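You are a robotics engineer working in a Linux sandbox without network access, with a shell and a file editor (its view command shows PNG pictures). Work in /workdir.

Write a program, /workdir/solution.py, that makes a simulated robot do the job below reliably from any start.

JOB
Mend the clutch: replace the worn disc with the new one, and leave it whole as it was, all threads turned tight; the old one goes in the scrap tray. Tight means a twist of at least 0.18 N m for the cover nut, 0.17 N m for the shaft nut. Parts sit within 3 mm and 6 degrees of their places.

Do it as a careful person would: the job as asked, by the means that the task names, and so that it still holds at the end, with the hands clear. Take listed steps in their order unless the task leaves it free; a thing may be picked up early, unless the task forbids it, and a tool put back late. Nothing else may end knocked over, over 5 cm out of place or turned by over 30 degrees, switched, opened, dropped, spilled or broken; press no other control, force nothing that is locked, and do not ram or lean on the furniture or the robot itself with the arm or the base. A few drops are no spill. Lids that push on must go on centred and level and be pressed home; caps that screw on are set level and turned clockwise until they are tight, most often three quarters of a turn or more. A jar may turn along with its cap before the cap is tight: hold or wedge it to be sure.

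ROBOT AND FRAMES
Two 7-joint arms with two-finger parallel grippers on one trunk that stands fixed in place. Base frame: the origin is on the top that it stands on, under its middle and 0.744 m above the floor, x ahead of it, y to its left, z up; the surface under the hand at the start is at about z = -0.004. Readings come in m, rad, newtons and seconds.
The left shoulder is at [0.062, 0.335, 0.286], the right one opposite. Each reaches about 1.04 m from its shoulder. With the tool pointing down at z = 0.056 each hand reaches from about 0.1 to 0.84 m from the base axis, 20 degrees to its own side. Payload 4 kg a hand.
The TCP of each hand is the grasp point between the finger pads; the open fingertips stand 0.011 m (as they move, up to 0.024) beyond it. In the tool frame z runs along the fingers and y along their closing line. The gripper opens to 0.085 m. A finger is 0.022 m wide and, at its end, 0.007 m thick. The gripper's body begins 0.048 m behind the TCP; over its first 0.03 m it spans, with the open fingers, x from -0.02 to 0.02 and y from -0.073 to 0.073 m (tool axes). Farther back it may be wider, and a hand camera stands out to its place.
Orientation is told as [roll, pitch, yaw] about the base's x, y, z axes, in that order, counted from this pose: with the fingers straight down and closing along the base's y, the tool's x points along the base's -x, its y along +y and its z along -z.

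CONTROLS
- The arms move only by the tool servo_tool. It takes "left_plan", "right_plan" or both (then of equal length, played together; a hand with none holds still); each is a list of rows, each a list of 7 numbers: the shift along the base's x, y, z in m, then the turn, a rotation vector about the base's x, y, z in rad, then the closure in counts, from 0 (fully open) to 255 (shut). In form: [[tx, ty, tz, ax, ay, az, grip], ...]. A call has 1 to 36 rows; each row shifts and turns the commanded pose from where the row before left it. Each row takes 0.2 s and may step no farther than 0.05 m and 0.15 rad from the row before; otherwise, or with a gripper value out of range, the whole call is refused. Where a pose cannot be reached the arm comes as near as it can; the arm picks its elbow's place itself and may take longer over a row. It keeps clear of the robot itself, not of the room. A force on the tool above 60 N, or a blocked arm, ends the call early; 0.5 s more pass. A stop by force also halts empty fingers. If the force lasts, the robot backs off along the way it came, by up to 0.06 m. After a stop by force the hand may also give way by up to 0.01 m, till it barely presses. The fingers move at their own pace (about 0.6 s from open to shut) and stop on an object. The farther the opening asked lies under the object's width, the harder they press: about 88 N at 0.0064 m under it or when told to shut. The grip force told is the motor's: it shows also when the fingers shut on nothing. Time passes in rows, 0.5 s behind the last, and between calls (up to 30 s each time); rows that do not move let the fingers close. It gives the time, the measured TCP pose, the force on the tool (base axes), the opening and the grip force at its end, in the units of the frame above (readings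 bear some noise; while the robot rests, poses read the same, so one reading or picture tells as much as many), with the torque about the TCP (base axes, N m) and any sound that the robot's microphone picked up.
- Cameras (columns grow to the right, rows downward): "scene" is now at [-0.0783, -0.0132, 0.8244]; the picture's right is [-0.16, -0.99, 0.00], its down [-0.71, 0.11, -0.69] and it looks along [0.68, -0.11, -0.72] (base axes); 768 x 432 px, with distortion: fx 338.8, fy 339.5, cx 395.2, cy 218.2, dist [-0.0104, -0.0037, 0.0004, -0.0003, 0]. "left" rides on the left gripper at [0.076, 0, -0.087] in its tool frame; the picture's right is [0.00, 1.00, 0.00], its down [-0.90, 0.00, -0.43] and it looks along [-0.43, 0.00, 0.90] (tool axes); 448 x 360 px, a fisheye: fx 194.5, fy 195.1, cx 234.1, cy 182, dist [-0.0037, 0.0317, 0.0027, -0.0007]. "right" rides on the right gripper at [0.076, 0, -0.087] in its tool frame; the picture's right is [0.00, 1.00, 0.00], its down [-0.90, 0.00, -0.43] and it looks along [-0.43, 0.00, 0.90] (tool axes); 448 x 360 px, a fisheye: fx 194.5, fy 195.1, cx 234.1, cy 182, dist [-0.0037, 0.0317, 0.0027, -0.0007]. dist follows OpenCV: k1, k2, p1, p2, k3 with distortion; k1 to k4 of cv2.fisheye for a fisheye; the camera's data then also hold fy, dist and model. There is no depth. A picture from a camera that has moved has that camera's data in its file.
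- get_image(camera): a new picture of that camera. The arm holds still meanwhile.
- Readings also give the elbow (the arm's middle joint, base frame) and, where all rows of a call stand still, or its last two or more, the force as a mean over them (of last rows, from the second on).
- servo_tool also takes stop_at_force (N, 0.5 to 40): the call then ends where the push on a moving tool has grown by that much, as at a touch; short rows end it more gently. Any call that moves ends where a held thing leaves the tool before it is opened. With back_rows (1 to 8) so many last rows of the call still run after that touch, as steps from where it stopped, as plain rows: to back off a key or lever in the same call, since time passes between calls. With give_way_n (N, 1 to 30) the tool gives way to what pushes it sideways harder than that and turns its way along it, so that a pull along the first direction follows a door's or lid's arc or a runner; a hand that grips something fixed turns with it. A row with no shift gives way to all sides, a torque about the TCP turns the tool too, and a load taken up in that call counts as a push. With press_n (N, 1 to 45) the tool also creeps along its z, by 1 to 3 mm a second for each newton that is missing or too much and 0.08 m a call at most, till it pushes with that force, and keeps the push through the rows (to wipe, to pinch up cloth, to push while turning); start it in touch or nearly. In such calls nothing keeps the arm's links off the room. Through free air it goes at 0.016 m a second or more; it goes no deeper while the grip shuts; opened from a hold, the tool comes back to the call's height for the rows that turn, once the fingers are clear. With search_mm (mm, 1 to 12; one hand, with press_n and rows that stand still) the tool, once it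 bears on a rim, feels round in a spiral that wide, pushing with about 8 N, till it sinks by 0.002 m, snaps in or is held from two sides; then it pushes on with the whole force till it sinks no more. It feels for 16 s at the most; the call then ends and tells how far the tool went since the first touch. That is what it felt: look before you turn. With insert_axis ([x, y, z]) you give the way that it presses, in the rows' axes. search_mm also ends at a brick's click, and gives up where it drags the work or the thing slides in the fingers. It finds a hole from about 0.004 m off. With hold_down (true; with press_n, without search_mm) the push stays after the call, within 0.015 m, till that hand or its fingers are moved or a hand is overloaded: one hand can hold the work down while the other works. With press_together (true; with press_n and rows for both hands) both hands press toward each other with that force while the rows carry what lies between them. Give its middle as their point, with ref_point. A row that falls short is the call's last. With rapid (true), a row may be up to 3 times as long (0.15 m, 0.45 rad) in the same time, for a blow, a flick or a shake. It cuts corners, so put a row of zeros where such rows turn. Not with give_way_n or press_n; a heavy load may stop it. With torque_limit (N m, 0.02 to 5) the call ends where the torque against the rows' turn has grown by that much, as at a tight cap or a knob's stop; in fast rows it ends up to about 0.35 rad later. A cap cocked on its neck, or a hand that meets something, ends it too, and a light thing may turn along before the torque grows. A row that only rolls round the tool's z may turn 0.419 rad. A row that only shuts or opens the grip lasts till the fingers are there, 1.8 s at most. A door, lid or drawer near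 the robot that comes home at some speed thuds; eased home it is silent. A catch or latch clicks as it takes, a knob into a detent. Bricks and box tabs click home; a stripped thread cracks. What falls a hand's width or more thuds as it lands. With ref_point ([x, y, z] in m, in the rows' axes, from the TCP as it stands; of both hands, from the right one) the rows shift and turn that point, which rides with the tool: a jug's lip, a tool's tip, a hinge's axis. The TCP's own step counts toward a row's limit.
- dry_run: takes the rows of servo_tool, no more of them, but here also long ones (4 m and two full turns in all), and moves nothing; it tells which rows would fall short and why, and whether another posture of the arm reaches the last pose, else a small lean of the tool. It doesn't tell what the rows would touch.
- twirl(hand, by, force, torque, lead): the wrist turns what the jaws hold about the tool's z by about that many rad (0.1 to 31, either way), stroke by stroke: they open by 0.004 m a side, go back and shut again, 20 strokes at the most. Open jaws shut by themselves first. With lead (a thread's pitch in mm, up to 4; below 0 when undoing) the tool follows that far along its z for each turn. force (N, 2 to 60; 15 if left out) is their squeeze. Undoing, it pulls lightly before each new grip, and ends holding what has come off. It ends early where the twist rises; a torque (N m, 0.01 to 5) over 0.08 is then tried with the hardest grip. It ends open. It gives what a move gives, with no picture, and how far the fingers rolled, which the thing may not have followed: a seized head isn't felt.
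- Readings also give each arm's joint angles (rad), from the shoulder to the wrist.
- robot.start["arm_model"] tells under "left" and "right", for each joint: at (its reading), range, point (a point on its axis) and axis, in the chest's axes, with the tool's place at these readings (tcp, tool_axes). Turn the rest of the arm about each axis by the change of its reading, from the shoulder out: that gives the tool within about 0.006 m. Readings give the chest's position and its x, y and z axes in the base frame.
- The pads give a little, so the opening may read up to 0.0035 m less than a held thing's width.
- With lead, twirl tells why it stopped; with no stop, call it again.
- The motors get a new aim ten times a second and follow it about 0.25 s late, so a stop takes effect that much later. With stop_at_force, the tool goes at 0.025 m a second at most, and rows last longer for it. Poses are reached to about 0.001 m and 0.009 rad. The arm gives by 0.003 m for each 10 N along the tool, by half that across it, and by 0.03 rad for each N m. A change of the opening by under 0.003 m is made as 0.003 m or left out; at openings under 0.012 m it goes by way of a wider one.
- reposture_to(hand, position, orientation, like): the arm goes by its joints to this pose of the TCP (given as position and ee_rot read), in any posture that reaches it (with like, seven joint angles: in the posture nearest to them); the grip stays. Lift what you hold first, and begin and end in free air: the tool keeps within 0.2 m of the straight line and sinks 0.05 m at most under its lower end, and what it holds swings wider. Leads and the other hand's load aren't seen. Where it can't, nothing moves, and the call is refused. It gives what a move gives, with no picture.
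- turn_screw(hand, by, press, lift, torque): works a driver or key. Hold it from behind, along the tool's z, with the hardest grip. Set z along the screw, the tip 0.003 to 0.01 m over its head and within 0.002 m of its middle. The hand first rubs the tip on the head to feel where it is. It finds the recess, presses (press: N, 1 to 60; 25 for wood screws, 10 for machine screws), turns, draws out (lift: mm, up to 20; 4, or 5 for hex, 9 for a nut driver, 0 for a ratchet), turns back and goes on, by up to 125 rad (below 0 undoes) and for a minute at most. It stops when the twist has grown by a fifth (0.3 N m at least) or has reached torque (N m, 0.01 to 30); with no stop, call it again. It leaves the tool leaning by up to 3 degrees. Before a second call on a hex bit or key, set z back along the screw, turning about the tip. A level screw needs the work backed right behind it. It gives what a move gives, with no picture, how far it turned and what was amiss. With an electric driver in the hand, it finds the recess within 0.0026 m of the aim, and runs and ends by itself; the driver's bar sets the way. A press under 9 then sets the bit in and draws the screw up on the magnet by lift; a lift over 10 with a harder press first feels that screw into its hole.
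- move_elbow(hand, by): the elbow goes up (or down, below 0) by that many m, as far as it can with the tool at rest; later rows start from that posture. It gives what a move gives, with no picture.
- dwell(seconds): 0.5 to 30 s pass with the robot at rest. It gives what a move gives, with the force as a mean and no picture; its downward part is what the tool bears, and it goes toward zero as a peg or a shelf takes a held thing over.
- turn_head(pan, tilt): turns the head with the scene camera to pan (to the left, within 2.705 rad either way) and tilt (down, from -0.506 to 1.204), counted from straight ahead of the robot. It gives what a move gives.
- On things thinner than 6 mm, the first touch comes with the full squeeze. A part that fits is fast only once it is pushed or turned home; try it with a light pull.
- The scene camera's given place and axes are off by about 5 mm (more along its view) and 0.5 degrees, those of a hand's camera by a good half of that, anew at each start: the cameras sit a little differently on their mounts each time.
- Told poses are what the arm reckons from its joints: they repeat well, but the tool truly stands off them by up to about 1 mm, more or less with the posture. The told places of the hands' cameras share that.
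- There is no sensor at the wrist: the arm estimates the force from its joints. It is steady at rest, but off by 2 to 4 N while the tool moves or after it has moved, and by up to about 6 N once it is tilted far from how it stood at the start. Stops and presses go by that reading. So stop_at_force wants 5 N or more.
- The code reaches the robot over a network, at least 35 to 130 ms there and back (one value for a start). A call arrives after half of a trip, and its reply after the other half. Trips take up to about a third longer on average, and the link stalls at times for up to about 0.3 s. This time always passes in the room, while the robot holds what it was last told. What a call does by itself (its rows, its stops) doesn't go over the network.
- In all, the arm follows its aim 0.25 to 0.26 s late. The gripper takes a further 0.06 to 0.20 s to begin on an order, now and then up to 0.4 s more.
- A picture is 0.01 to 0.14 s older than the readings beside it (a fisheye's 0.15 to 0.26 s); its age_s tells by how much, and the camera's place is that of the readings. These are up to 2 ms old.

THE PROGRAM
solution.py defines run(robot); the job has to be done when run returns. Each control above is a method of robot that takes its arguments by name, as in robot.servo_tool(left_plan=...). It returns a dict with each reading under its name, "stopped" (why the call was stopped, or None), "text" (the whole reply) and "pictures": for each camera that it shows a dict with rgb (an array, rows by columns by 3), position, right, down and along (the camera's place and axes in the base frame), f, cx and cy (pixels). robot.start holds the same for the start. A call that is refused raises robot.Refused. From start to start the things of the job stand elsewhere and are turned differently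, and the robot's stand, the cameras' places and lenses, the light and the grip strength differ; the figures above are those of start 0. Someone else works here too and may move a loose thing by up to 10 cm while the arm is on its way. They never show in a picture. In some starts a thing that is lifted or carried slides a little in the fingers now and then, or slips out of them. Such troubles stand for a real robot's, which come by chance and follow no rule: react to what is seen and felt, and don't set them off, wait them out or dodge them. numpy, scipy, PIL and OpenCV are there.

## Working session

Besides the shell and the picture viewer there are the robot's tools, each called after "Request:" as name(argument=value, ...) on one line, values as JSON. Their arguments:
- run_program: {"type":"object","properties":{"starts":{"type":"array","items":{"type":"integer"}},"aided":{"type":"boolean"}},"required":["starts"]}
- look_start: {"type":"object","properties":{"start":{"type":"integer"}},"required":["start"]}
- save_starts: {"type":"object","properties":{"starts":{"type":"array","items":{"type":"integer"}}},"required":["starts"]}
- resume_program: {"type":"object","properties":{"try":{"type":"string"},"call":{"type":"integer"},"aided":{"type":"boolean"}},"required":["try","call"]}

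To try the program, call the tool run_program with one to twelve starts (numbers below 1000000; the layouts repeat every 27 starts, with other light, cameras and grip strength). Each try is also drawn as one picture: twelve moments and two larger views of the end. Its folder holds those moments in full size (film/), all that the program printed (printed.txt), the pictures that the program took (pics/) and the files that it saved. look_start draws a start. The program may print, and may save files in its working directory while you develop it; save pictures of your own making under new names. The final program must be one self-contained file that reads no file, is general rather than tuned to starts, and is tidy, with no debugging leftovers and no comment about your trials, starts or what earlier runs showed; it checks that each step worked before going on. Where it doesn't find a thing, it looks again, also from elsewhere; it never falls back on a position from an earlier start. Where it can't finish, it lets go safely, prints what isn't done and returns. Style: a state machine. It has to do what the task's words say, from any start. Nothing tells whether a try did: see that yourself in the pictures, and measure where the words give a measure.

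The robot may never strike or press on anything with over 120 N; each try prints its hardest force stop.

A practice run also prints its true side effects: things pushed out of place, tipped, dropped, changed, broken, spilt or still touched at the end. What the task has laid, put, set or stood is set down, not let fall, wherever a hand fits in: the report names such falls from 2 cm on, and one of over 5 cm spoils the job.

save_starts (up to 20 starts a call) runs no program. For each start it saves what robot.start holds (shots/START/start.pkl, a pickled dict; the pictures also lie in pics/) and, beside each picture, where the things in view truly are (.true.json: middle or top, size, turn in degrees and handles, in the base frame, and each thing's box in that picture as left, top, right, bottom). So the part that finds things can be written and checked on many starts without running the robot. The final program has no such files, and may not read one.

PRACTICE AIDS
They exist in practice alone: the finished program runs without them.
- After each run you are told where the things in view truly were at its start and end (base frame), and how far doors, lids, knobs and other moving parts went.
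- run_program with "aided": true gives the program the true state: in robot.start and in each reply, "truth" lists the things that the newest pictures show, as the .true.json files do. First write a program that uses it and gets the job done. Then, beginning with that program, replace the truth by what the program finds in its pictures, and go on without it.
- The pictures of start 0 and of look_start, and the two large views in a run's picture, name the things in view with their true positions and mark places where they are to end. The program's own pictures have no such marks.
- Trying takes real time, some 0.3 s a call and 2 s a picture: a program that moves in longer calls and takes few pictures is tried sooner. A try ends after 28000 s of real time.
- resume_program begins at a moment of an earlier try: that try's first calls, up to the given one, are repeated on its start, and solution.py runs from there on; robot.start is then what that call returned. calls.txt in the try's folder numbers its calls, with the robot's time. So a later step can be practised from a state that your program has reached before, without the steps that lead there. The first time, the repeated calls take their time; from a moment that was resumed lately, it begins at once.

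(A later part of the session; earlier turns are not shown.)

```bash
cd /workdir && cat build.sh && cat dev/exp1.py && wc -l src/*.py && ls runs | tail -20
```

```text
#!/bin/bash
cd /workdir; cat src/[a-f]_*.py > core.py
if [ "$1" = final ]; then cp core.py solution.py; else cat core.py dev/hook.py > solution.py; fi
python3 -m py_compile solution.py && wc -l solution.py

def run(robot):
    arm = Arm(robot, 'right'); arm.pose = arm.facing(arm.tcp); arm.take_stock(); arm.opening = 0.0346
    W = 0.0256; base = arm.pose.copy(); print('pose', base.round(3), arm.reading('joint angles').round(2))
    base[5] = 0.6; base[2] += 0.0003
    def prep(sq, dz=0.0):
        arm.open(W + 0.009); arm.line(changed(base, dz)); arm.opening = max(W - sq, 0); arm.wait()
    def series(tag, sq, turn, step, dz=0.0, n=6):
        T = []
        for _ in range(n):
            prep(sq, dz); b = arm.reading('torque')[2]
            arm.roll(-turn, 0, step); a = arm.reading('torque')[2]; g = arm.reading('finger_force'); w = arm.reading('opening')
            arm.wait(rows=5); a2 = arm.reading('torque')[2]
            arm.open(W + 0.009); c = arm.reading('torque')[2]; T.append((a - c, a2 - c, a - b))
        print(tag, 'g%.0f w%.1f' % (g, 1000 * w), 'twist, later, vs before', np.mean(T, 0).round(2), np.std(T, 0).round(2))
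    series('firm', .005, .8, .1); series('12', .012, .8, .1); series('shut', 1, .8, .1); series('slow', 1, .2, .02); series('fast', 1, .8, .41)
    series('deep', 1, .8, .1, -.002); series('shallow', 1, .8, .1, .003)
    for tag, sq in (('open', -.009), ('firm', .005), ('shut', 1)):
        out = []
        for lim in (.1, .2, .3, .4, .55, .7):
            k = 0
            for _ in range(3):
                prep(sq); arm.pose[5] -= .8
                arm.send(np.zeros((8, 3)), np.tile(-.1 * UP, (8, 1)), torque_limit=lim); k += bool(arm.reply['stopped'])
            out.append('%.2f:%d' % (lim, k))
            if not k: break
        print(tag, out)
    for tq in (.2, .3, .5):
        prep(-.009)
        r = arm.reply = robot.twirl(hand='right', by=2, force=30, torque=tq, lead=1); arm.take_stock()
        print(tq, r['stopped'], [l for l in r['text'].split('\n') if not l.startswith(('left', 'right', 'chest', 'head', 'time'))][:3])
   60 src/a_head.py
  197 src/b_vision.py
   70 src/c_room.py
  245 src/d_arm.py
   69 src/e_parts.py
  713 src/f_job.py
 1354 total
015_start7
015_start9
016_start0
016_start12
016_start2
016_start25
016_start3
016_start7
017_start28
017_start29
017_start30
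017_start32
017_start37
017_start39
017_start40
017_start42
017_start43
017_start45
017_start48
017_start52
```

```bash
cd /workdir && cat src/a_head.py src/d_arm.py
```

```text
"""Mend the clutch: swap its worn disc for the new one and put it together again.

A state machine (class Job) surveys the bench, measures the clutch by sight and touch, takes it
apart, lays the worn disc in the scrap tray, fits the new one, builds the clutch up again and
turns its three nuts tight. Units are m, rad and N; places are in the robot's base frame.
"""
from dataclasses import dataclass, replace

import cv2
import numpy as np
from scipy import ndimage
from scipy.optimize import least_squares
from scipy.spatial.transform import Rotation

UP = np.array([0.0, 0.0, 1.0])

# The robot.
SHOULDERS = {"left": np.array([0.062, 0.335, 0.286]), "right": np.array([0.062, -0.335, 0.286])}
UPPER_ARM, FOREARM, WRIST_TO_TCP = 0.4208, 0.3143, 0.3095
REACH = (0.255, 0.726)          # from the shoulder to the wrist
WRIST_BEND = 1.98               # greatest angle between forearm and tool
ROLL = 2.9                      # greatest roll of the tool, either way
FULL_OPEN, FINGER_WIDTH = 0.085, 0.022
POSTS = [(0.0, 0.0, 0.055, 1.0), (0.06, 0.33, 0.06, 0.35), (0.06, -0.33, 0.06, 0.35)]

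# The clutch at its nominal size, heights above the bench; its true size is measured.
STUD_RADIUS, SHAFT_TOP, PULLEY_TOP, NUT_TOP, COVER_NUT_TOP = 0.080, 0.141, 0.128, 0.144, 0.0755
LEAN = 0.47                     # tilt of the tool that lets the shaft pass beside the palm
SEATED, TIGHT_ENOUGH, TIGHT = 0.15, 0.24, 0.35      # twists; well over what the job asks, as the reading is coarse

# The bench.
CLUTTER_TOP = 0.28              # the bench is mapped up to this height
GOOD_CLEARANCE = 0.03


class Trouble(Exception):
    """A step did not work."""


def unit(angle):
    """Level unit vectors at the given angles."""
    angle = np.asarray(angle, float)
    return np.stack([np.cos(angle), np.sin(angle), np.zeros_like(angle)], -1)


def apart(a, b):
    """Level distance between points."""
    return np.linalg.norm(np.asarray(a)[..., :2] - np.asarray(b)[..., :2], axis=-1)


def level_grid(centre, half_x, half_y, step):
    """Points on a level rectangle around centre."""
    x, y = (np.arange(-round(h / step), round(h / step) + 1) * step for h in (half_x, half_y))
    return np.stack(np.meshgrid(x, y, [0.0], indexing="ij"), -1)[:, :, 0] + centre


def finger_tip(opening):
    """How far the finger tips stand beyond the TCP."""
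    return np.sqrt(0.0575 ** 2 - (0.037 - (FULL_OPEN - opening) / 2) ** 2) - 0.033


# ---------------------------------------------------------------------------------- the arms
# A pose is [x, y, z, heading, tilt, roll] of the TCP: the fingers lean by tilt toward heading,
# and with no roll the hand's camera is on that side. More roll is counter-clockwise from above.

DOWN = np.diag([-1.0, 1.0, -1.0])
HAND_BALLS = np.array([(0, 0, -0.31, 0.048), (0, 0, -0.26, 0.042), (0, 0, -0.21, 0.04),
                       (0, 0, -0.16, 0.042), (0, 0, -0.11, 0.04), (0.076, 0, -0.087, 0.026),
                       (0, 0.045, -0.06, 0.028), (0, -0.045, -0.06, 0.028),
                       (0, 0.025, 0.0, 0.022), (0, -0.025, 0.0, 0.022)])


def tool_axes(poses):
    angles = np.stack([np.pi + poses[..., 5], -poses[..., 4], poses[..., 3]], -1)
    turns = Rotation.from_euler("zyz", angles.reshape(-1, 3)).as_matrix()
    return (turns @ DOWN).reshape(poses.shape[:-1] + (3, 3))


def finger_line(poses):
    return unit(poses[..., 3]) * np.sin(poses[..., 4:5]) - UP * np.cos(poses[..., 4:5])


def changed(pose, rise=0.0, roll=0.0):
    return pose + np.array([0, 0, rise, 0, 0, roll])


def rolled(pose, roll):
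    return changed(pose, roll=roll - pose[5])


class Slipped(Trouble):
    """What the hand held has left it."""


class Arm:
    """One arm: its geometry, and its moves with checks on how they went."""

    def __init__(self, robot, side):
        self.robot, self.side, self.shoulder = robot, side, SHOULDERS[side]
        self.reply = robot.start
        self.aim, self.aim_axes = self.tcp, self.axes       # what the robot was last told
        self.pose = None
        self.opening = FULL_OPEN
        self.load = None                                    # width of what the fingers hold
        self.camera_error = np.zeros(6)                     # shift and turn, in the tool's axes

    def reading(self, name):
        return np.array(self.reply[f"{self.side}_{name}"], float)

    @property
    def tcp(self):
        return self.reading("position")

    @property
    def axes(self):
        return Rotation.from_euler("xyz", self.reading("ee_rot")).as_matrix() @ DOWN

    def azimuth(self, points):
        line = np.asarray(points)[..., :3] - self.shoulder
        return np.arctan2(line[..., 1], line[..., 0])

    def facing(self, tcp, tilt=0.0):
        return np.array([*tcp, self.azimuth(tcp), tilt, 0.0])

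    def viewpoint(self, place):
        """A pose above all clutter from which the hand's camera sees a place."""
        distance = max(apart(place, self.shoulder), 0.3)
        tcp = self.shoulder * [1, 1, 0] + distance * unit(self.azimuth(place)) + 0.36 * UP
        return self.drawn_in(self.facing(tcp, np.clip(distance - 0.15, 0.0, 0.6)))

    # Geometry, with the elbow up.

    def balls(self, poses):
        """Balls that enclose arm and hand (centres, radii), and whether each pose can be reached."""
        axes = tool_axes(poses)
        wrist = poses[..., :3] - WRIST_TO_TCP * axes[..., 2]
        span = np.linalg.norm(wrist - self.shoulder, axis=-1, keepdims=True)
        along = (wrist - self.shoulder) / span
        across = UP - along * along[..., 2:]
        across /= np.linalg.norm(across, axis=-1, keepdims=True)
        foot = (UPPER_ARM ** 2 - FOREARM ** 2 + span ** 2) / (2 * span)
        elbow = self.shoulder + foot * along + np.sqrt(np.maximum(UPPER_ARM ** 2 - foot ** 2, 0)) * across
        straight = ((wrist - elbow) * axes[..., 2]).sum(-1) > FOREARM * np.cos(WRIST_BEND)
        reached = (span[..., 0] > REACH[0]) & (span[..., 0] < REACH[1] + 1e-4) & straight
        links = [self.shoulder + t * (elbow - self.shoulder) for t in (0.55, 0.7, 0.85, 1.0)]
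        links += [elbow + t * (wrist - elbow) for t in np.arange(1, 8) / 8]
        hand = poses[..., None, :3] + HAND_BALLS[:, :3] @ np.swapaxes(axes, -1, -2)
        radii = np.concatenate([[0.048] * 4, np.linspace(0.047, 0.04, 7), HAND_BALLS[:, 3]])
        return np.concatenate([np.stack(links, -2), hand], -2), radii, reached

    def to_polar(self, pose):
        """The pose with x and y replaced by the wrist's distance and azimuth from the shoulder."""
        wrist = pose[..., :3] - WRIST_TO_TCP * finger_line(pose)
        return np.concatenate([np.stack([apart(wrist, self.shoulder), self.azimuth(wrist)], -1), pose[..., 2:]], -1)

    def from_polar(self, polar):
        """The reverse of to_polar, with the hand drawn in where it would be out of reach."""
        hand = WRIST_TO_TCP * finger_line(polar)
        rise = polar[..., 2] - hand[..., 2] - self.shoulder[2]
        lean = np.arctan2((hand * unit(polar[..., 1])).sum(-1), -hand[..., 2])
        slope = WRIST_BEND - 0.02 - np.pi / 2 + lean            # the forearm's steepest
        bent = FOREARM * np.cos(slope) + np.sqrt(np.maximum(UPPER_ARM ** 2 - (rise - FOREARM * np.sin(slope)) ** 2, 0))
        stretched = np.sqrt(np.maximum(REACH[1] ** 2 - rise ** 2, 0))
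        radius = np.minimum(polar[..., 0], np.where(rise > REACH[1] * np.sin(slope), np.minimum(bent, stretched), stretched))
        tcp = self.shoulder + radius[..., None] * unit(polar[..., 1]) + hand
        return np.concatenate([tcp[..., :2], polar[..., 2:]], -1)

    def drawn_in(self, pose):
        return self.from_polar(self.to_polar(pose))

    def legs(self, goal, height):
        """The way to goal by rising to height, swinging across and sinking: up to three runs of poses."""
        start, end = self.to_polar(self.pose), self.to_polar(goal)
        corners = [start, changed(start, height - start[2]), changed(end, height - end[2]), end]
        legs = []
        for a, b in zip(corners, corners[1:]):
            for count in range(1, 200):
                leg = self.from_polar(np.linspace(a, b, count + 1))
                shift, turn = self.steps(leg[:, :3], tool_axes(leg))
                if (np.linalg.norm(shift, axis=1).max() < 0.04 and np.linalg.norm(turn, axis=1).max() < 0.13
                        and abs(a - b)[3:].max() < 0.3 * count):
                    break
            if abs(a - b).max() > 1e-4:
                legs.append(leg[1:])
        return legs

    @staticmethod
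    def steps(places, axes):
        turns = axes[1:] @ np.swapaxes(axes[:-1], 1, 2)
        return np.diff(places, axis=0), Rotation.from_matrix(turns).as_rotvec()

    # Moves.

    def send(self, shifts, turns, **options):
        """Plays rows. Returns whether they were cut short."""
        closure = float(np.clip(255 * (1 - self.opening / FULL_OPEN), 0, 255))
        for first in range(0, len(shifts), 36):
            rows = np.hstack([shifts, turns])[first:first + 36]
            plan = [[*map(float, row), closure] for row in rows]
            self.reply = self.robot.servo_tool(**{f"{self.side}_plan": plan}, **options)
            self.aim = self.aim + rows[:, :3].sum(0)
            for row in rows:
                self.aim_axes = Rotation.from_rotvec(row[3:]).as_matrix() @ self.aim_axes
            short = bool(self.reply["stopped"]) or np.linalg.norm(self.aim - self.tcp) > 0.008
            short = short or ("leant on" in self.reply["text"] and rows[:, 2].sum() < 0)
            if self.load and not self.holds(self.load):
                self.load = None
                self.take_stock()
                raise Slipped("it slipped out of the fingers")
            if short or "press_n" in options:
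                self.take_stock("stop_at_force" in options)
                return short
        return False

    def take_stock(self, height_only=False):
        """After a stop the robot's aim is where the tool has got to."""
        if height_only:
            self.aim[2] = self.pose[2] = self.tcp[2]
            return
        self.aim, self.aim_axes = self.tcp, self.axes
        if self.pose is not None:
            unrolled = tool_axes(changed(self.pose, roll=-self.pose[5])).T @ self.axes
            self.pose = np.array([*self.tcp, *self.pose[3:5], np.arctan2(-unrolled[1, 0], unrolled[0, 0])])

    def follow(self, poses):
        """Goes through poses in free air. The robot's aim drifts, so our note of it is drawn toward the tool."""
        self.pose = poses[-1].copy()
        steps = self.steps(np.vstack([self.aim, poses[:, :3]]), np.vstack([[self.aim_axes], tool_axes(poses)]))
        if self.send(*steps):
            raise Trouble(f"the {self.side} arm could not go on")
        shift, turn = self.steps(np.array([self.aim, self.tcp]), np.array([self.aim_axes, self.axes]))
        self.aim = self.aim + shift[0] * [0.25, 0.25, 0.5]
        self.aim_axes = Rotation.from_rotvec(0.25 * turn[0]).as_matrix() @ self.aim_axes

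    def line(self, pose, step=0.035):
        count = max(np.linalg.norm(pose[:3] - self.pose[:3]) / step, abs(pose - self.pose)[3:].sum() / 0.12)
        self.follow(np.linspace(self.pose, pose, int(count) + 2)[1:])

    def nudge(self, rise):
        """Pulls or pushes lightly, as the arm gives."""
        self.pose = changed(self.pose, rise)
        self.send([rise * UP], np.zeros((1, 3)))

    def creep(self, height, force=7.0):
        """Goes gently straight up or down to height. Returns whether it met something."""
        rise = height - self.pose[2]
        count = min(int(abs(rise) / 0.005) + 1, 36)
        self.pose = changed(self.pose, rise)
        return self.send(np.tile(UP * rise / count, (count, 1)), np.zeros((count, 3)), stop_at_force=force)

    def feel_for_hole(self):
        self.wait(rows=2, press_n=8, search_mm=4, insert_axis=[0, 0, -1])

    def roll(self, angle, rise=0.0, step=0.41):
        """Rolls an upright hand about its own axis."""
        count = int(abs(angle) / step) + 1
        axis = np.tile(-self.aim_axes[:, 2] / count, (count, 1))
        self.pose = changed(self.pose, rise, angle)
        if self.send(axis * rise, axis * angle):
            raise Trouble(f"the {self.side} hand could not turn")

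    def wait(self, rows=1, **options):
        return self.send(np.zeros((rows, 3)), np.zeros((rows, 3)), **options)

    def open(self, opening):
        self.load, self.opening = None, min(opening, FULL_OPEN)
        self.wait()

    def grip(self, width, squeeze):
        """Shuts on a thing of that width. The more squeeze, the harder."""
        self.opening = width - squeeze
        for _ in range(2):
            self.wait()
            if self.holds(width):
                return
        raise Trouble("the fingers did not find it")

    def holds(self, width):
        return self.reading("finger_force") > 5 and -0.0042 < self.reading("opening") - width < 0.004

    def unfold(self, pose):
        """From wherever the arm starts, up and into the elbow-up posture at pose."""
        rise = max(0.42 - self.tcp[2], 0.0)
        count = int(rise / 0.04) + 1
        self.send(np.tile(UP * rise / count, (count, 1)), np.zeros((count, 3)))
        x, y, z = pose[:3] - WRIST_TO_TCP * finger_line(pose) - self.shoulder
        span = np.linalg.norm([x, y, z])
        elbow = np.arccos((span ** 2 - UPPER_ARM ** 2 - FOREARM ** 2) / (2 * UPPER_ARM * FOREARM))
        lift = np.arccos(z / span) - np.arctan2(FOREARM * np.sin(elbow), UPPER_ARM + FOREARM * np.cos(elbow))
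        swing = np.arctan2(y, x) * (1 if self.side == "right" else -1)
        joints = [swing, lift, 0, elbow, 0, np.pi - pose[4] - lift - elbow, 0]
        self.reply = self.robot.reposture_to(
            hand=self.side, position=pose[:3].tolist(), like=[float(q) for q in joints],
            orientation=Rotation.from_matrix(tool_axes(pose) @ DOWN).as_euler("xyz").tolist())
        self.pose = pose.copy()
        self.take_stock()

    def look(self):
        """A picture from the hand's camera, placed with what is known of the camera's error."""
        self.wait()
        view = View(self.robot.get_image(camera=self.side)["pictures"][self.side])
        view.mount(self.axes, self.camera_error)
        view.hide_fingers(self.tcp, self.reading("opening"))
        return view
```

Request:
resume_program(try="017_start52", call=681)

```text
start 52: the program ran to its end; ended at 1790 s after 408 calls; force stops 0; side effects: none; picture: runs/018_start52/film.png
truly, at the start (base frame, m): new disc middle [0.197, -0.173, 0.011], turned -34.0 degrees; clutch cover middle [0.262, 0.259, 0.072], turned -84.0 degrees; belt pulley middle [0.262, 0.259, 0.117], turned -84.0 degrees; cover nut middle [0.255, 0.338, 0.065], turned -84.0 degrees; cover nut middle [0.27, 0.181, 0.065], turned -84.0 degrees; shaft nut middle [0.262, 0.259, 0.137], turned 83.0 degrees; scrap tray top [0.175, 0.076, 0.004], turned -161.0 degrees; leaflet middle [0.44, -0.095, 0.136], turned 96.0 degrees; leaflet middle [0.472, 0.793, 0.136], turned 96.0 degrees; square mast middle [0.215, 0.737, 0.115], turned -84.0 degrees; scrap tray middle [0.175, 0.076, 0.011], turned -161.0 degrees; leaflet middle [0.468, 0.35, 0.136], turned -84.0 degrees; waistband patch middle [0.652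, 0.666, 0.019], turned 96.0 degrees; mast block middle [0.215, 0.737, 0.014], turned -84.0 degrees; eyelet bar middle [0.645, 0.056, 0.01], turned 96.0 degrees; overlock cone middle [0.11, 0.676, 0.046], turned -84.0 degrees
truly, at the end (base frame, m): clutch cover middle [0.263, 0.259, 0.072], turned -84.0 degrees; spacer collar middle [0.843, -0.42, 0.006], turned -162.0 degrees; belt pulley middle [0.863, -0.34, 0.009], turned -156.0 degrees; cover nut middle [0.203, -0.06, 0.01], turned 93.0 degrees; cover nut middle [0.27, 0.181, 0.065], turned 166.0 degrees; shaft nut middle [0.122, -0.081, 0.008], turned -36.0 degrees; worn disc middle [0.177, 0.079, 0.015], turned -80.0 degrees; scrap tray top [0.175, 0.075, 0.004], turned -161.0 degrees; scrap tray middle [0.175, 0.075, 0.011], turned -161.0 degrees; leaflet middle [0.468, 0.35, 0.136], turned -84.0 degrees; square mast middle [0.215, 0.737, 0.115], turned -84.0 degrees; leaflet middle [0.44, -0.095, 0.136], turned 96.0 degrees; overlock cone middle [0.11, 0.676, 0.046], turned -84.0 degrees; overlock cone middle [0.101, 0.766, 0.046], turned -84.0 degrees; eyelet bar middle [0.645, 0.056, 0.01], turned 96.0 degrees; mast block middle [0.215, 0.737, 0.014], turned -84.0 degrees
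pose [ 0.27   0.181  0.089  1.187  0.    -0.907] [-1.4  -1.27 -1.64  1.38 -1.26  1.57 -0.09]
firm g24 w25.5 twist, later, vs before [0.17 0.08 0.22] [0.05 0.1  0.08]
12 g61 w25.5 twist, later, vs before [0.25 0.08 0.31] [0.09 0.14 0.17]
shut g61 w25.5 twist, later, vs before [0.39 0.15 0.39] [0.05 0.16 0.15]
slow g61 w25.5 twist, later, vs before [0.34 0.08 0.29] [0.08 0.15 0.21]
fast g60 w25.2 twist, later, vs before [0.4  0.15 0.28] [0.07 0.1  0.12]
deep g61 w25.5 twist, later, vs before [0.32 0.1  0.28] [0.07 0.1  0.2 ]
shallow g61 w25.5 twist, later, vs before [0.39 0.26 0.43] [0.04 0.06 0.21]
open ['0.10:2', '0.20:0']
firm ['0.10:3', '0.20:3', '0.30:3', '0.40:0']
shut ['0.10:3', '0.20:3', '0.30:3', '0.40:3', '0.55:3', '0.70:0']
0.2 the twist at the wrist rose to the torque asked for ['fingers rolled: 0.017', 'strokes: 2', 'stopped: the twist at the wrist rose to the torque asked for']
0.3 the twist at the wrist rose to the torque asked for ['fingers rolled: 0.0', 'strokes: 2', 'stopped: the twist at the wrist rose to the torque asked for']
0.5 the twist at the wrist rose to the torque asked for ['fingers rolled: 0.017', 'strokes: 2', 'stopped: the twist at the wrist rose to the torque asked for']
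```

```bash
cd /workdir && cat src/e_parts.py && sed -n 1,380p src/f_job.py
```

```text
# ---------------------------------------------------------------------------------- the parts

@dataclass(eq=False)
class Part:
    """A round part. Heights count from its foot, and a place is the middle of its foot."""

    name: str
    colour: str
    seat: float                 # height of its foot above the bench when it is fitted
    height: float
    width: float                # of its top, where the fingers take it
    bore: float                 # radius
    floor: float                # the fingers stay above this height
    skirt: float = 0.0          # radius of a wider lower part
    ears: float = 0.0           # how far ears stand out from its axis
    slack: float = 0.006        # it is in place when it has sunk to within this of its seat
    tilt: float = 0.0           # of the tool, to take it off or to fit it
    pitch: float = 0.0
    state: str = "fitted"       # or loose, held, lost, scrapped
    home: np.ndarray = None
    place: np.ndarray = None
    spot: np.ndarray = None     # room on the bench that is kept for it

    def scaled(self, size):
        lengths = ("seat", "height", "width", "bore", "floor", "skirt", "ears", "slack")
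        return replace(self, **{name: size * getattr(self, name) for name in lengths})

    @property
    def radius(self):
        return max(self.width / 2, self.skirt)

    @property
    def extent(self):
        return max(self.radius, self.ears)

    @property
    def circles(self):
        """The round edges that show from above, as (radius, height)."""
        return [(self.width / 2, self.height), (self.bore, self.height)] + [(self.skirt, SKIRT)] * bool(self.skirt)

    @property
    def rings(self):
        """The pattern that it makes when it stands on the bench."""
        inner, height = (self.skirt / 2, SKIRT) if self.skirt else (self.bore - 0.001, 0.7 * self.height)
        return [(self.colour, 0.5, inner, 0.9 * self.radius, height), ("bench", -1.0, inner, 0.9 * self.radius, height),
                ("bench", 0.7, self.radius + 0.007, self.radius + 0.016, height)]

    def grasp(self, places, headings, tilt):
        """The poses in which the fingers hold it at places."""
        poses = np.zeros(np.shape(headings) + (6,))
        poses[..., 3], poses[..., 4] = headings, tilt
        beyond = np.sign(tilt) * max(0.003, 0.0064 * abs(tilt))
        tips = places + UP * (self.floor + FINGER_WIDTH / 2 * abs(np.sin(tilt))) + beyond * unit(headings)
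        poses[..., :3] = tips - finger_tip(self.width) * finger_line(poses)
        return poses


SKIRT = 0.006                   # thickness of the discs' flanges and of the cover's edge
COVER_NUT = Part("cover nut", "grey", 0.0545, 0.021, 0.026, 0.003, 0.0115, slack=0.0085, pitch=0.001)
NEW_DISC = Part("new disc", "amber", 0.036, 0.022, 0.032, 0.008, 0.008, skirt=0.047, tilt=LEAN, state="loose")
STACK = [Part("shaft nut", "red", 0.128, 0.016, 0.032, 0.0043, 0.004, slack=0.0108, pitch=0.00125),
         Part("pulley", "grey", 0.110, 0.018, 0.058, 0.008, 0.004, tilt=0.3),
         Part("spacer", "amber", 0.098, 0.012, 0.028, 0.008, 0.002, tilt=0.3),
         COVER_NUT, COVER_NUT,
         Part("cover", "grey", 0.048, 0.050, 0.0436, 0.008, 0.040, skirt=0.062, ears=0.091, slack=0.003),
         Part("spring", "blue", 0.058, 0.018, 0.026, 0.0102, 0.002, tilt=LEAN),
         replace(NEW_DISC, name="worn disc", colour="grey", state="fitted")]


# ---------------------------------------------------------------------------------- the job

TOUR = [(0.42, 0.42), (0.70, 0.45), (0.72, 0.12), (0.48, 0.10), (0.27, 0.13)]      # of the left hand
SECOND_TOUR = [(0.22, 0.62), (0.55, 0.68), (0.85, 0.30), (0.85, 0.0), (0.60, 0.25), (0.30, 0.33)]
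SWINGS = np.radians([0, 15, -15, 30, -30, 50, -50, 75, -75, 100, -100, 125, -125])
TILTS = [-0.5, -0.35, 0.0, 0.2, 0.3, 0.38, LEAN, 0.54, 0.61, 0.68, 0.75, 0.85]
HOVER = 0.055
RELAY, TOO_COSTLY = 0.012, 0.4  # planning costs; a pose that only just keeps clear costs GOOD_CLEARANCE
FIRM, HARD = 0.005, 0.007       # how far under a part's width the fingers are told to shut


class Job:
    """The state machine: each state is a method that returns the next one."""

    def __init__(self, robot):
        self.robot = robot
        self.room = None
        self.arms = [Arm(robot, side) for side in SHOULDERS]
        self.grasps = [(arm, tilt) for arm in self.arms for tilt in TILTS]
        self.green = {}                     # the bench's tone in each camera
        self.views = []
        self.worker = self.arm = None       # the arm that works at the clutch; the one now in use
        self.axis = self.tray = None        # places on the bench
        self.tray_side, self.size = None, 1.0
        self.new_disc = NEW_DISC.scaled(0.96)
        self.parts, self.agenda = [], []    # the agenda lists (part, the state it is to get into)
        self.part = self.grasp = None       # the part at hand; (arm, tilt) with which it is held
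        self.offset = self.marked = None    # where its foot is, and appeared at first, in the tool's axes
        self.failures = 0                   # with the part at hand, as are the next three
        self.blocked = []                   # poses in which a step failed
        self.early = []                     # by how much it touched down too high
        self.retakes = 0

    def run(self):
        state = self.survey
        while state:
            try:
                state = state()
            except (Trouble, self.robot.Refused) as trouble:
                state = self.after(state, trouble)

    def after(self, state, trouble):
        """The state that follows a step that did not work."""
        print(f"{state.__name__}{' ' + self.part.name if self.part else ''}: {trouble}")
        self.failures += 1
        if isinstance(trouble, Slipped):
            self.part.state, self.part.place = "lost", self.on_bench(self.arm.tcp)
        elif self.agenda:
            self.blocked.append(self.arm.pose.copy())
        if state == self.give_up:
            return None
        return self.recover if self.failures <= 8 else self.give_up

    # ---- States: looking at the work.

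    def survey(self):
        """Looks over the bench, maps it, and finds the clutch, the new disc and the tray."""
        for arm in self.arms:
            arm.open(FULL_OPEN)
            arm.unfold(self.rest_pose(arm))
        views = {"scene": []}
        for tilt in (0.75, 1.15):
            self.robot.turn_head(pan=0.0, tilt=tilt)
            views["scene"].append(View(self.robot.get_image(camera="scene")["pictures"]["scene"]))
        for tour in (TOUR, SECOND_TOUR):
            for arm in self.arms:
                views.setdefault(arm.side, []).extend(self.tour(arm, tour))
            for camera, taken in views.items():
                self.green[camera] = bench_tone(taken)
                for view in taken:
                    view.name_colours(self.green[camera])
            self.views = sum(views.values(), [])
            found = [match_rings(self.views, rings, np.array([0.5, 0, 0]), 0.6, 0.85, 0.005)
                     for rings in (CLUTCH_RINGS, self.new_disc.rings, TRAY_RINGS)]
            if min(score for _, score in found) > 0.75:
                break
        else:
            raise Trouble("the clutch, the new disc and the tray are not all to be seen")
        self.axis, self.new_disc.place, self.tray = (place for place, _ in found)
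        self.room = Room(self.views, [(self.axis, 0.11), (self.new_disc.place, 0.065), (self.tray, 0.11)])
        above = min(self.views, key=lambda view: apart(view.origin, self.tray) + (view.lens["model"] != "fisheye"))
        self.tray_side = fit_tray(above, self.tray, np.arange(0.116, 0.17, 0.004))[1] or 0.14
        self.worker = min(self.arms, key=lambda arm: apart(arm.shoulder, self.axis))
        return self.measure

    def measure(self):
        """Finds the three nuts from close by, the camera's error with them, and the heights by touch."""
        arm = self.use(self.worker)
        arm.open(FULL_OPEN)
        above = arm.facing(self.axis + 0.205 * UP)
        aside = np.append(0.07 * unit(above[3] + np.pi / 2), np.zeros(3))
        leaning = self.best_pose(STACK[-1], (arm, LEAN), self.axis + 0.17 * UP)[0]
        views = []
        for pose in (leaning, above + aside, above - aside, changed(above, roll=2.1), changed(above, roll=-2.1)):
            self.travel(arm, arm.drawn_in(pose))
            views.append(self.look(arm))
        guess = match_rings(views[:1], CLUTCH_RINGS[:2], self.axis, 0.06, 0.06, 0.001)[0] + 0.136 * UP
        tops = adjust(views, [guess], [SHAFT_NUT_FACE], 0.014)[0]
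        tops = [tops[0], *find_studs(views, tops[0])]
        for reach in (0.005, 0.002):
            tops, error, misfit = adjust(views, tops, [SHAFT_NUT_FACE] + [COVER_NUT_FACE] * 2, reach)
        self.size = apart(tops[1], tops[2]) / (2 * STUD_RADIUS)
        if misfit > 0.5 or abs(self.size - 1) > 0.15 or apart(tops[1:].mean(0), tops[0]) > 0.003:
            raise Trouble("what is seen there does not fit the clutch")
        arm.camera_error = error
        self.axis = tops[0] - NUT_TOP * self.size * UP
        self.lay_out(tops[1:])
        other = self.other(arm)
        if self.work_cost(other) < self.work_cost(arm) - 0.5:
            self.worker = other
            return self.measure

        nut = self.parts[0]
        arm.open(nut.width + 0.012)
        self.travel(arm, self.over_clutch(nut.grasp(nut.home, above[3], 0.0), nut))
        bench = self.feel_height(nut.home[2]) - PULLEY_TOP * self.size
        if abs(bench - self.axis[2]) > 0.007:
            raise Trouble("the pulley is not felt where it is seen")
        self.axis[2] = self.tray[2] = self.new_disc.place[2] = bench
        self.lay_out(tops[1:])
        for part in sorted(self.parts[:-2], key=lambda part: (part.tilt, -part.extent)):
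            part.spot = self.parking_spot(part, (arm, part.tilt))
        worn, *rest = self.parts[-2::-1]
        at_once = self.route(worn, self.only((arm, LEAN)), "scrapped")[0] < GOOD_CLEARANCE
        self.agenda = [(part, "loose") for part in rest[::-1]] + [(worn, "scrapped" if at_once else "loose")]
        self.agenda += [(part, "fitted") for part in [self.new_disc] + rest] + [(worn, "scrapped")]
        return self.choose

    def lay_out(self, studs):
        """Makes the list of parts, at the measured size and places."""
        self.new_disc = replace(NEW_DISC.scaled(self.size), place=self.new_disc.place)
        self.parts = [part.scaled(self.size) for part in STACK] + [self.new_disc]
        for part in self.parts:
            part.home = self.axis + part.seat * UP
        for nut, stud in zip(self.cover_nuts, studs):
            nut.home[:2] = stud[:2]
        for part in self.parts[:-1]:
            part.place = part.home.copy()

    def work_cost(self, arm):
        return sum(self.best_pose(part, (arm, part.tilt), part.home)[1] for part in self.parts)

    # ---- States: the work itself.

    def choose(self):
        """Takes the next thing on the agenda."""
        while self.agenda and self.agenda[0][0].state == self.agenda[0][1]:
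            self.agenda.pop(0)
            self.failures, self.blocked, self.early, self.retakes = 0, [], [], 0
        if not self.agenda:
            return self.finish
        self.part = self.agenda[0][0]
        return {"fitted": self.take_off, "askew": self.take_off, "loose": self.pick_up, "held": self.deliver,
                "lost": self.search, "started": self.tighten}[self.part.state]

    def take_off(self):
        """Takes a part off the clutch and lifts it clear."""
        part, arm = self.part, self.use(self.worker)
        pose = self.pose_at_clutch(part, part.place)
        self.reach_in(part, pose)
        if part.pitch:
            pose = self.centre_on(part, pose)
            for other in [part] if part in self.cover_nuts else set(self.parts) - set(self.cover_nuts):
                other.home[:2] = other.place[:2] if other is part else part.place[:2]
                if other.state == "fitted":
                    other.place[:2] = part.place[:2]
            self.unscrew(part, pose)
        else:
            arm.grip(part.width, HARD)
        self.take_hold(part, arm, part.tilt)
        if arm.creep(self.clear_height(part, arm.pose), force=25):
            raise Trouble("it sticks")
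        return self.choose

    def pick_up(self):
        """Looks at a loose part, takes it and lifts it."""
        part = self.part
        cost, grasp, _ = self.route(part, self.grasp_costs(part, part.place), self.agenda[0][1])
        if cost > TOO_COSTLY:
            raise Trouble("it is out of reach")
        arm, tilt = grasp
        self.use(arm).open(FULL_OPEN)
        self.travel(arm, arm.drawn_in(changed(self.best_pose(part, grasp, part.place)[0], HOVER)))
        view, expected = self.look(arm), part.place
        part.place = self.find(part, [view], (0.015, 0.13))
        if apart(part.place, expected) > 0.015:
            return self.choose
        pose = self.best_pose(part, grasp, part.place, as_now=True)[0]
        if part.ears:
            pose[5] = self.roll_along(find_ears(view, part.place, part), pose)
        arm.open(part.width + 0.016)
        arm.line(changed(pose, part.height - part.floor + 0.004))
        self.lower_to(pose)
        if tilt == 0:
            self.centre_on(part, pose)
        else:
            arm.grip(part.width, HARD)
        self.take_hold(part, arm, tilt)
        arm.line(changed(arm.pose, 0.02), step=0.015)
        return self.deliver

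    def deliver(self):
        """Decides where the held part goes: to its goal, or first onto the bench."""
        part, wanted = self.agenda[0]
        if wanted != "loose":
            part.spot = self.route(part, self.only(self.grasp), wanted)[2]
        elif part.spot is None:
            part.spot = self.parking_spot(part, self.grasp)
        return self.park if part.spot is not None else self.scrap if wanted == "scrapped" else self.fit

    def park(self):
        """Stands the held part on its spot on the bench."""
        part = self.part
        pose = self.best_pose(part, self.grasp, part.spot)[0]
        self.travel(self.arm, self.arm.drawn_in(changed(pose, HOVER)))
        self.set_down(pose, 0.004)
        return self.choose

    def scrap(self):
        """Lays the worn disc in the middle of the tray, and sees that it is there."""
        part, arm = self.part, self.arm
        pose = self.best_pose(part, self.grasp, self.tray)[0]
        self.travel(arm, arm.drawn_in(changed(pose, HOVER)))
        expected, middle = self.tray, fit_tray(self.look(arm), self.tray, [self.tray_side])[0]
        self.tray = self.look_for(TRAY_RINGS, expected) if middle is None else middle
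        if apart(self.tray, expected) > 0.015:
            return self.deliver
        self.set_down(self.best_pose(part, self.grasp, self.tray, as_now=True)[0], 0.011)
        arm.open(FULL_OPEN)
        arm.line(arm.drawn_in(changed(arm.pose, 0.05)))
        if not lies_in_tray(self.look(arm), part):
            raise Trouble("it does not lie in the tray")
        part.state = "scrapped"
        return self.choose

    def fit(self):
        """Lowers the held part onto its shaft or stud."""
        part, arm = self.part, self.arm
        pose = self.pose_at_clutch(part, part.home)
        self.travel(arm, self.over_clutch(pose, part))
        view = self.look(arm)
        if np.linalg.norm(self.seen_in_hand(view) - self.marked) > 0.0025 and self.retakes < 2:
            print(f"the {part.name} has slid in the fingers: taking it anew")
            return self.retake
        if part.ears:
            turn = self.stud_angle - find_ear_holes(view, arm.tcp + arm.axes @ self.offset, self.stud_angle, self.size)
            pose[5] += turn
        pose[:3] = part.home - tool_axes(pose) @ self.offset
        entry = changed(pose, self.clear_height(part, pose) - pose[2] - 0.006)
        arm.line(entry)
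        self.sink_into_place(part, pose)
        if part.pitch:
            self.find_thread(part, pose)
            part.state = "started"
            return self.tighten
        arm.open(part.width + 0.012)
        part.state, part.place = "fitted", part.home.copy()
        self.withdraw()
        return self.choose

    def retake(self):
        """Puts the held part down again, to get a new hold on it."""
        self.retakes += 1
        self.part.spot = self.parking_spot(self.part, self.grasp)
        return self.park

    def tighten(self):
        """Runs a nut down until its twist is felt stroke after stroke, and feels that it is down."""
        nut, arm = self.part, self.use(self.worker)
        pose = self.pose_at_clutch(nut, nut.home + 0.0015 * UP)
        if apart(arm.pose, pose) > 0.005 or arm.pose[2] > pose[2] + 0.015:
            self.reach_in(nut, pose)
        low, high = self.roll_range(pose)
        twists, turned = [], 0.0
        while len(twists) < 4 or np.mean(twists[-3:]) < TIGHT:
            if len(twists) > 8 and np.mean(twists[-6:]) > TIGHT_ENOUGH:
                break
            if turned > 90:
                nut.state = "askew"
                raise Trouble("it does not get tight")
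            start, turn = high, high - low
            if twists:
                start, turn = arm.pose[5] if arm.pose[5] - 0.8 > low else min(low + 2.5, high), 0.8
            twists.append(self.stroke(nut, rolled(pose, start), turn, FIRM if len(twists) < 3 else HARD))
            turned += turn
            if np.mean(twists[-3:]) < SEATED:
                twists = []
        arm.roll(pose[5] - arm.pose[5])
        arm.line(changed(pose, nut.height - nut.floor + 0.01))
        arm.open(nut.width / 2)
        proud = self.feel_height(nut.home[2] + nut.height) - nut.home[2] - nut.height
        nut.state, nut.place = "fitted" if proud < 0.003 else "askew", nut.home + max(proud, 0.0) * UP
        self.withdraw()
        if nut.state == "askew":
            raise Trouble("it is tight but not down")
        return self.choose

    def search(self):
        """Looks for a part that has slipped away or is not where it was."""
        self.part.place = self.look_for(self.part.rings, self.part.place)
        self.part.state = "loose"
        return self.choose

    def recover(self):
        """Gets the hand out of the way after a step that did not work."""
        if not self.agenda:
            return self.measure if self.worker else self.survey
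        if not self.arm.load and self.arm.opening < self.part.width:
            self.arm.open(max(self.arm.reading("opening"), self.part.width) + 0.012)
        self.withdraw()
        return self.retake if self.arm.load else self.choose

    def finish(self):
        for arm in self.arms:
            self.rest(arm)
        print("The new disc is in, the nuts are tight and the worn disc lies in the scrap tray.")

    def give_up(self):
        """Lets go safely, and tells what is left undone."""
        left = [f"{part.name} is not {state}" for part, state in self.agenda] or ["nothing was taken apart"]
        print("Not done:", "; ".join(left))
        if self.part:
            if self.arm.load:
                self.arm.creep(self.axis[2])
            self.arm.open(self.arm.reading("opening") + 0.012)
            self.withdraw()
        if self.arm:
            self.rest(self.arm)

    # ---- Steps at the clutch.

    @property
    def cover_nuts(self):
        return [part for part in self.parts if part.name == COVER_NUT.name]

    @property
    def stud_angle(self):
        x, y, _ = self.cover_nuts[1].home - self.cover_nuts[0].home
        return np.arctan2(y, x)

    @staticmethod
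    def roll_along(angle, pose):
        """The roll at which the fingers close along a level direction."""
        return (angle - pose[3] - 0.3) % np.pi - np.pi / 2 + 0.3

    def pose_at_clutch(self, part, place):
        pose = self.best_pose(part, (self.worker, part.tilt), place)[0]
        if part.ears:
            pose[5] = self.roll_along(self.stud_angle, pose)
        return pose

    def clear_height(self, part, pose):
        """The TCP's height at which the held part is just clear of what it goes on."""
        top = part.seat + 0.012 if part in self.cover_nuts else SHAFT_TOP * self.size
        return self.axis[2] + top + 0.01 + part.grasp(np.zeros(3), pose[3], pose[4])[2]

    def over_clutch(self, pose, part):
        """The pose above pose in which hand and part can move across the clutch."""
        height = self.axis[2] + NUT_TOP * self.size + 0.012 + part.grasp(np.zeros(3), pose[3], pose[4])[2]
        return self.worker.drawn_in(changed(pose, height - pose[2]))

    def reach_in(self, part, pose):
        """Brings the open fingers around a part on the clutch."""
        arm = self.worker
        arm.open(part.width + (0.01 if part.pitch else 0.014))
        if apart(arm.pose, pose) > 0.002 or abs(arm.pose[2] - pose[2]) > 0.01:
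            self.travel(arm, self.over_clutch(pose, part))
            arm.line(changed(pose, part.height - part.floor + 0.005))
        self.lower_to(pose)

    def lower_to(self, pose):
        if self.arm.creep(pose[2]) and self.arm.pose[2] > pose[2] + 0.002:
            raise Trouble("the hand met something on the way down")

    def withdraw(self):
        """Raises the hand from a part: over the clutch, clear of it."""
        arm = self.arm
        height = arm.pose[2] + 0.03
        if apart(arm.pose, self.axis) < 0.12:
```

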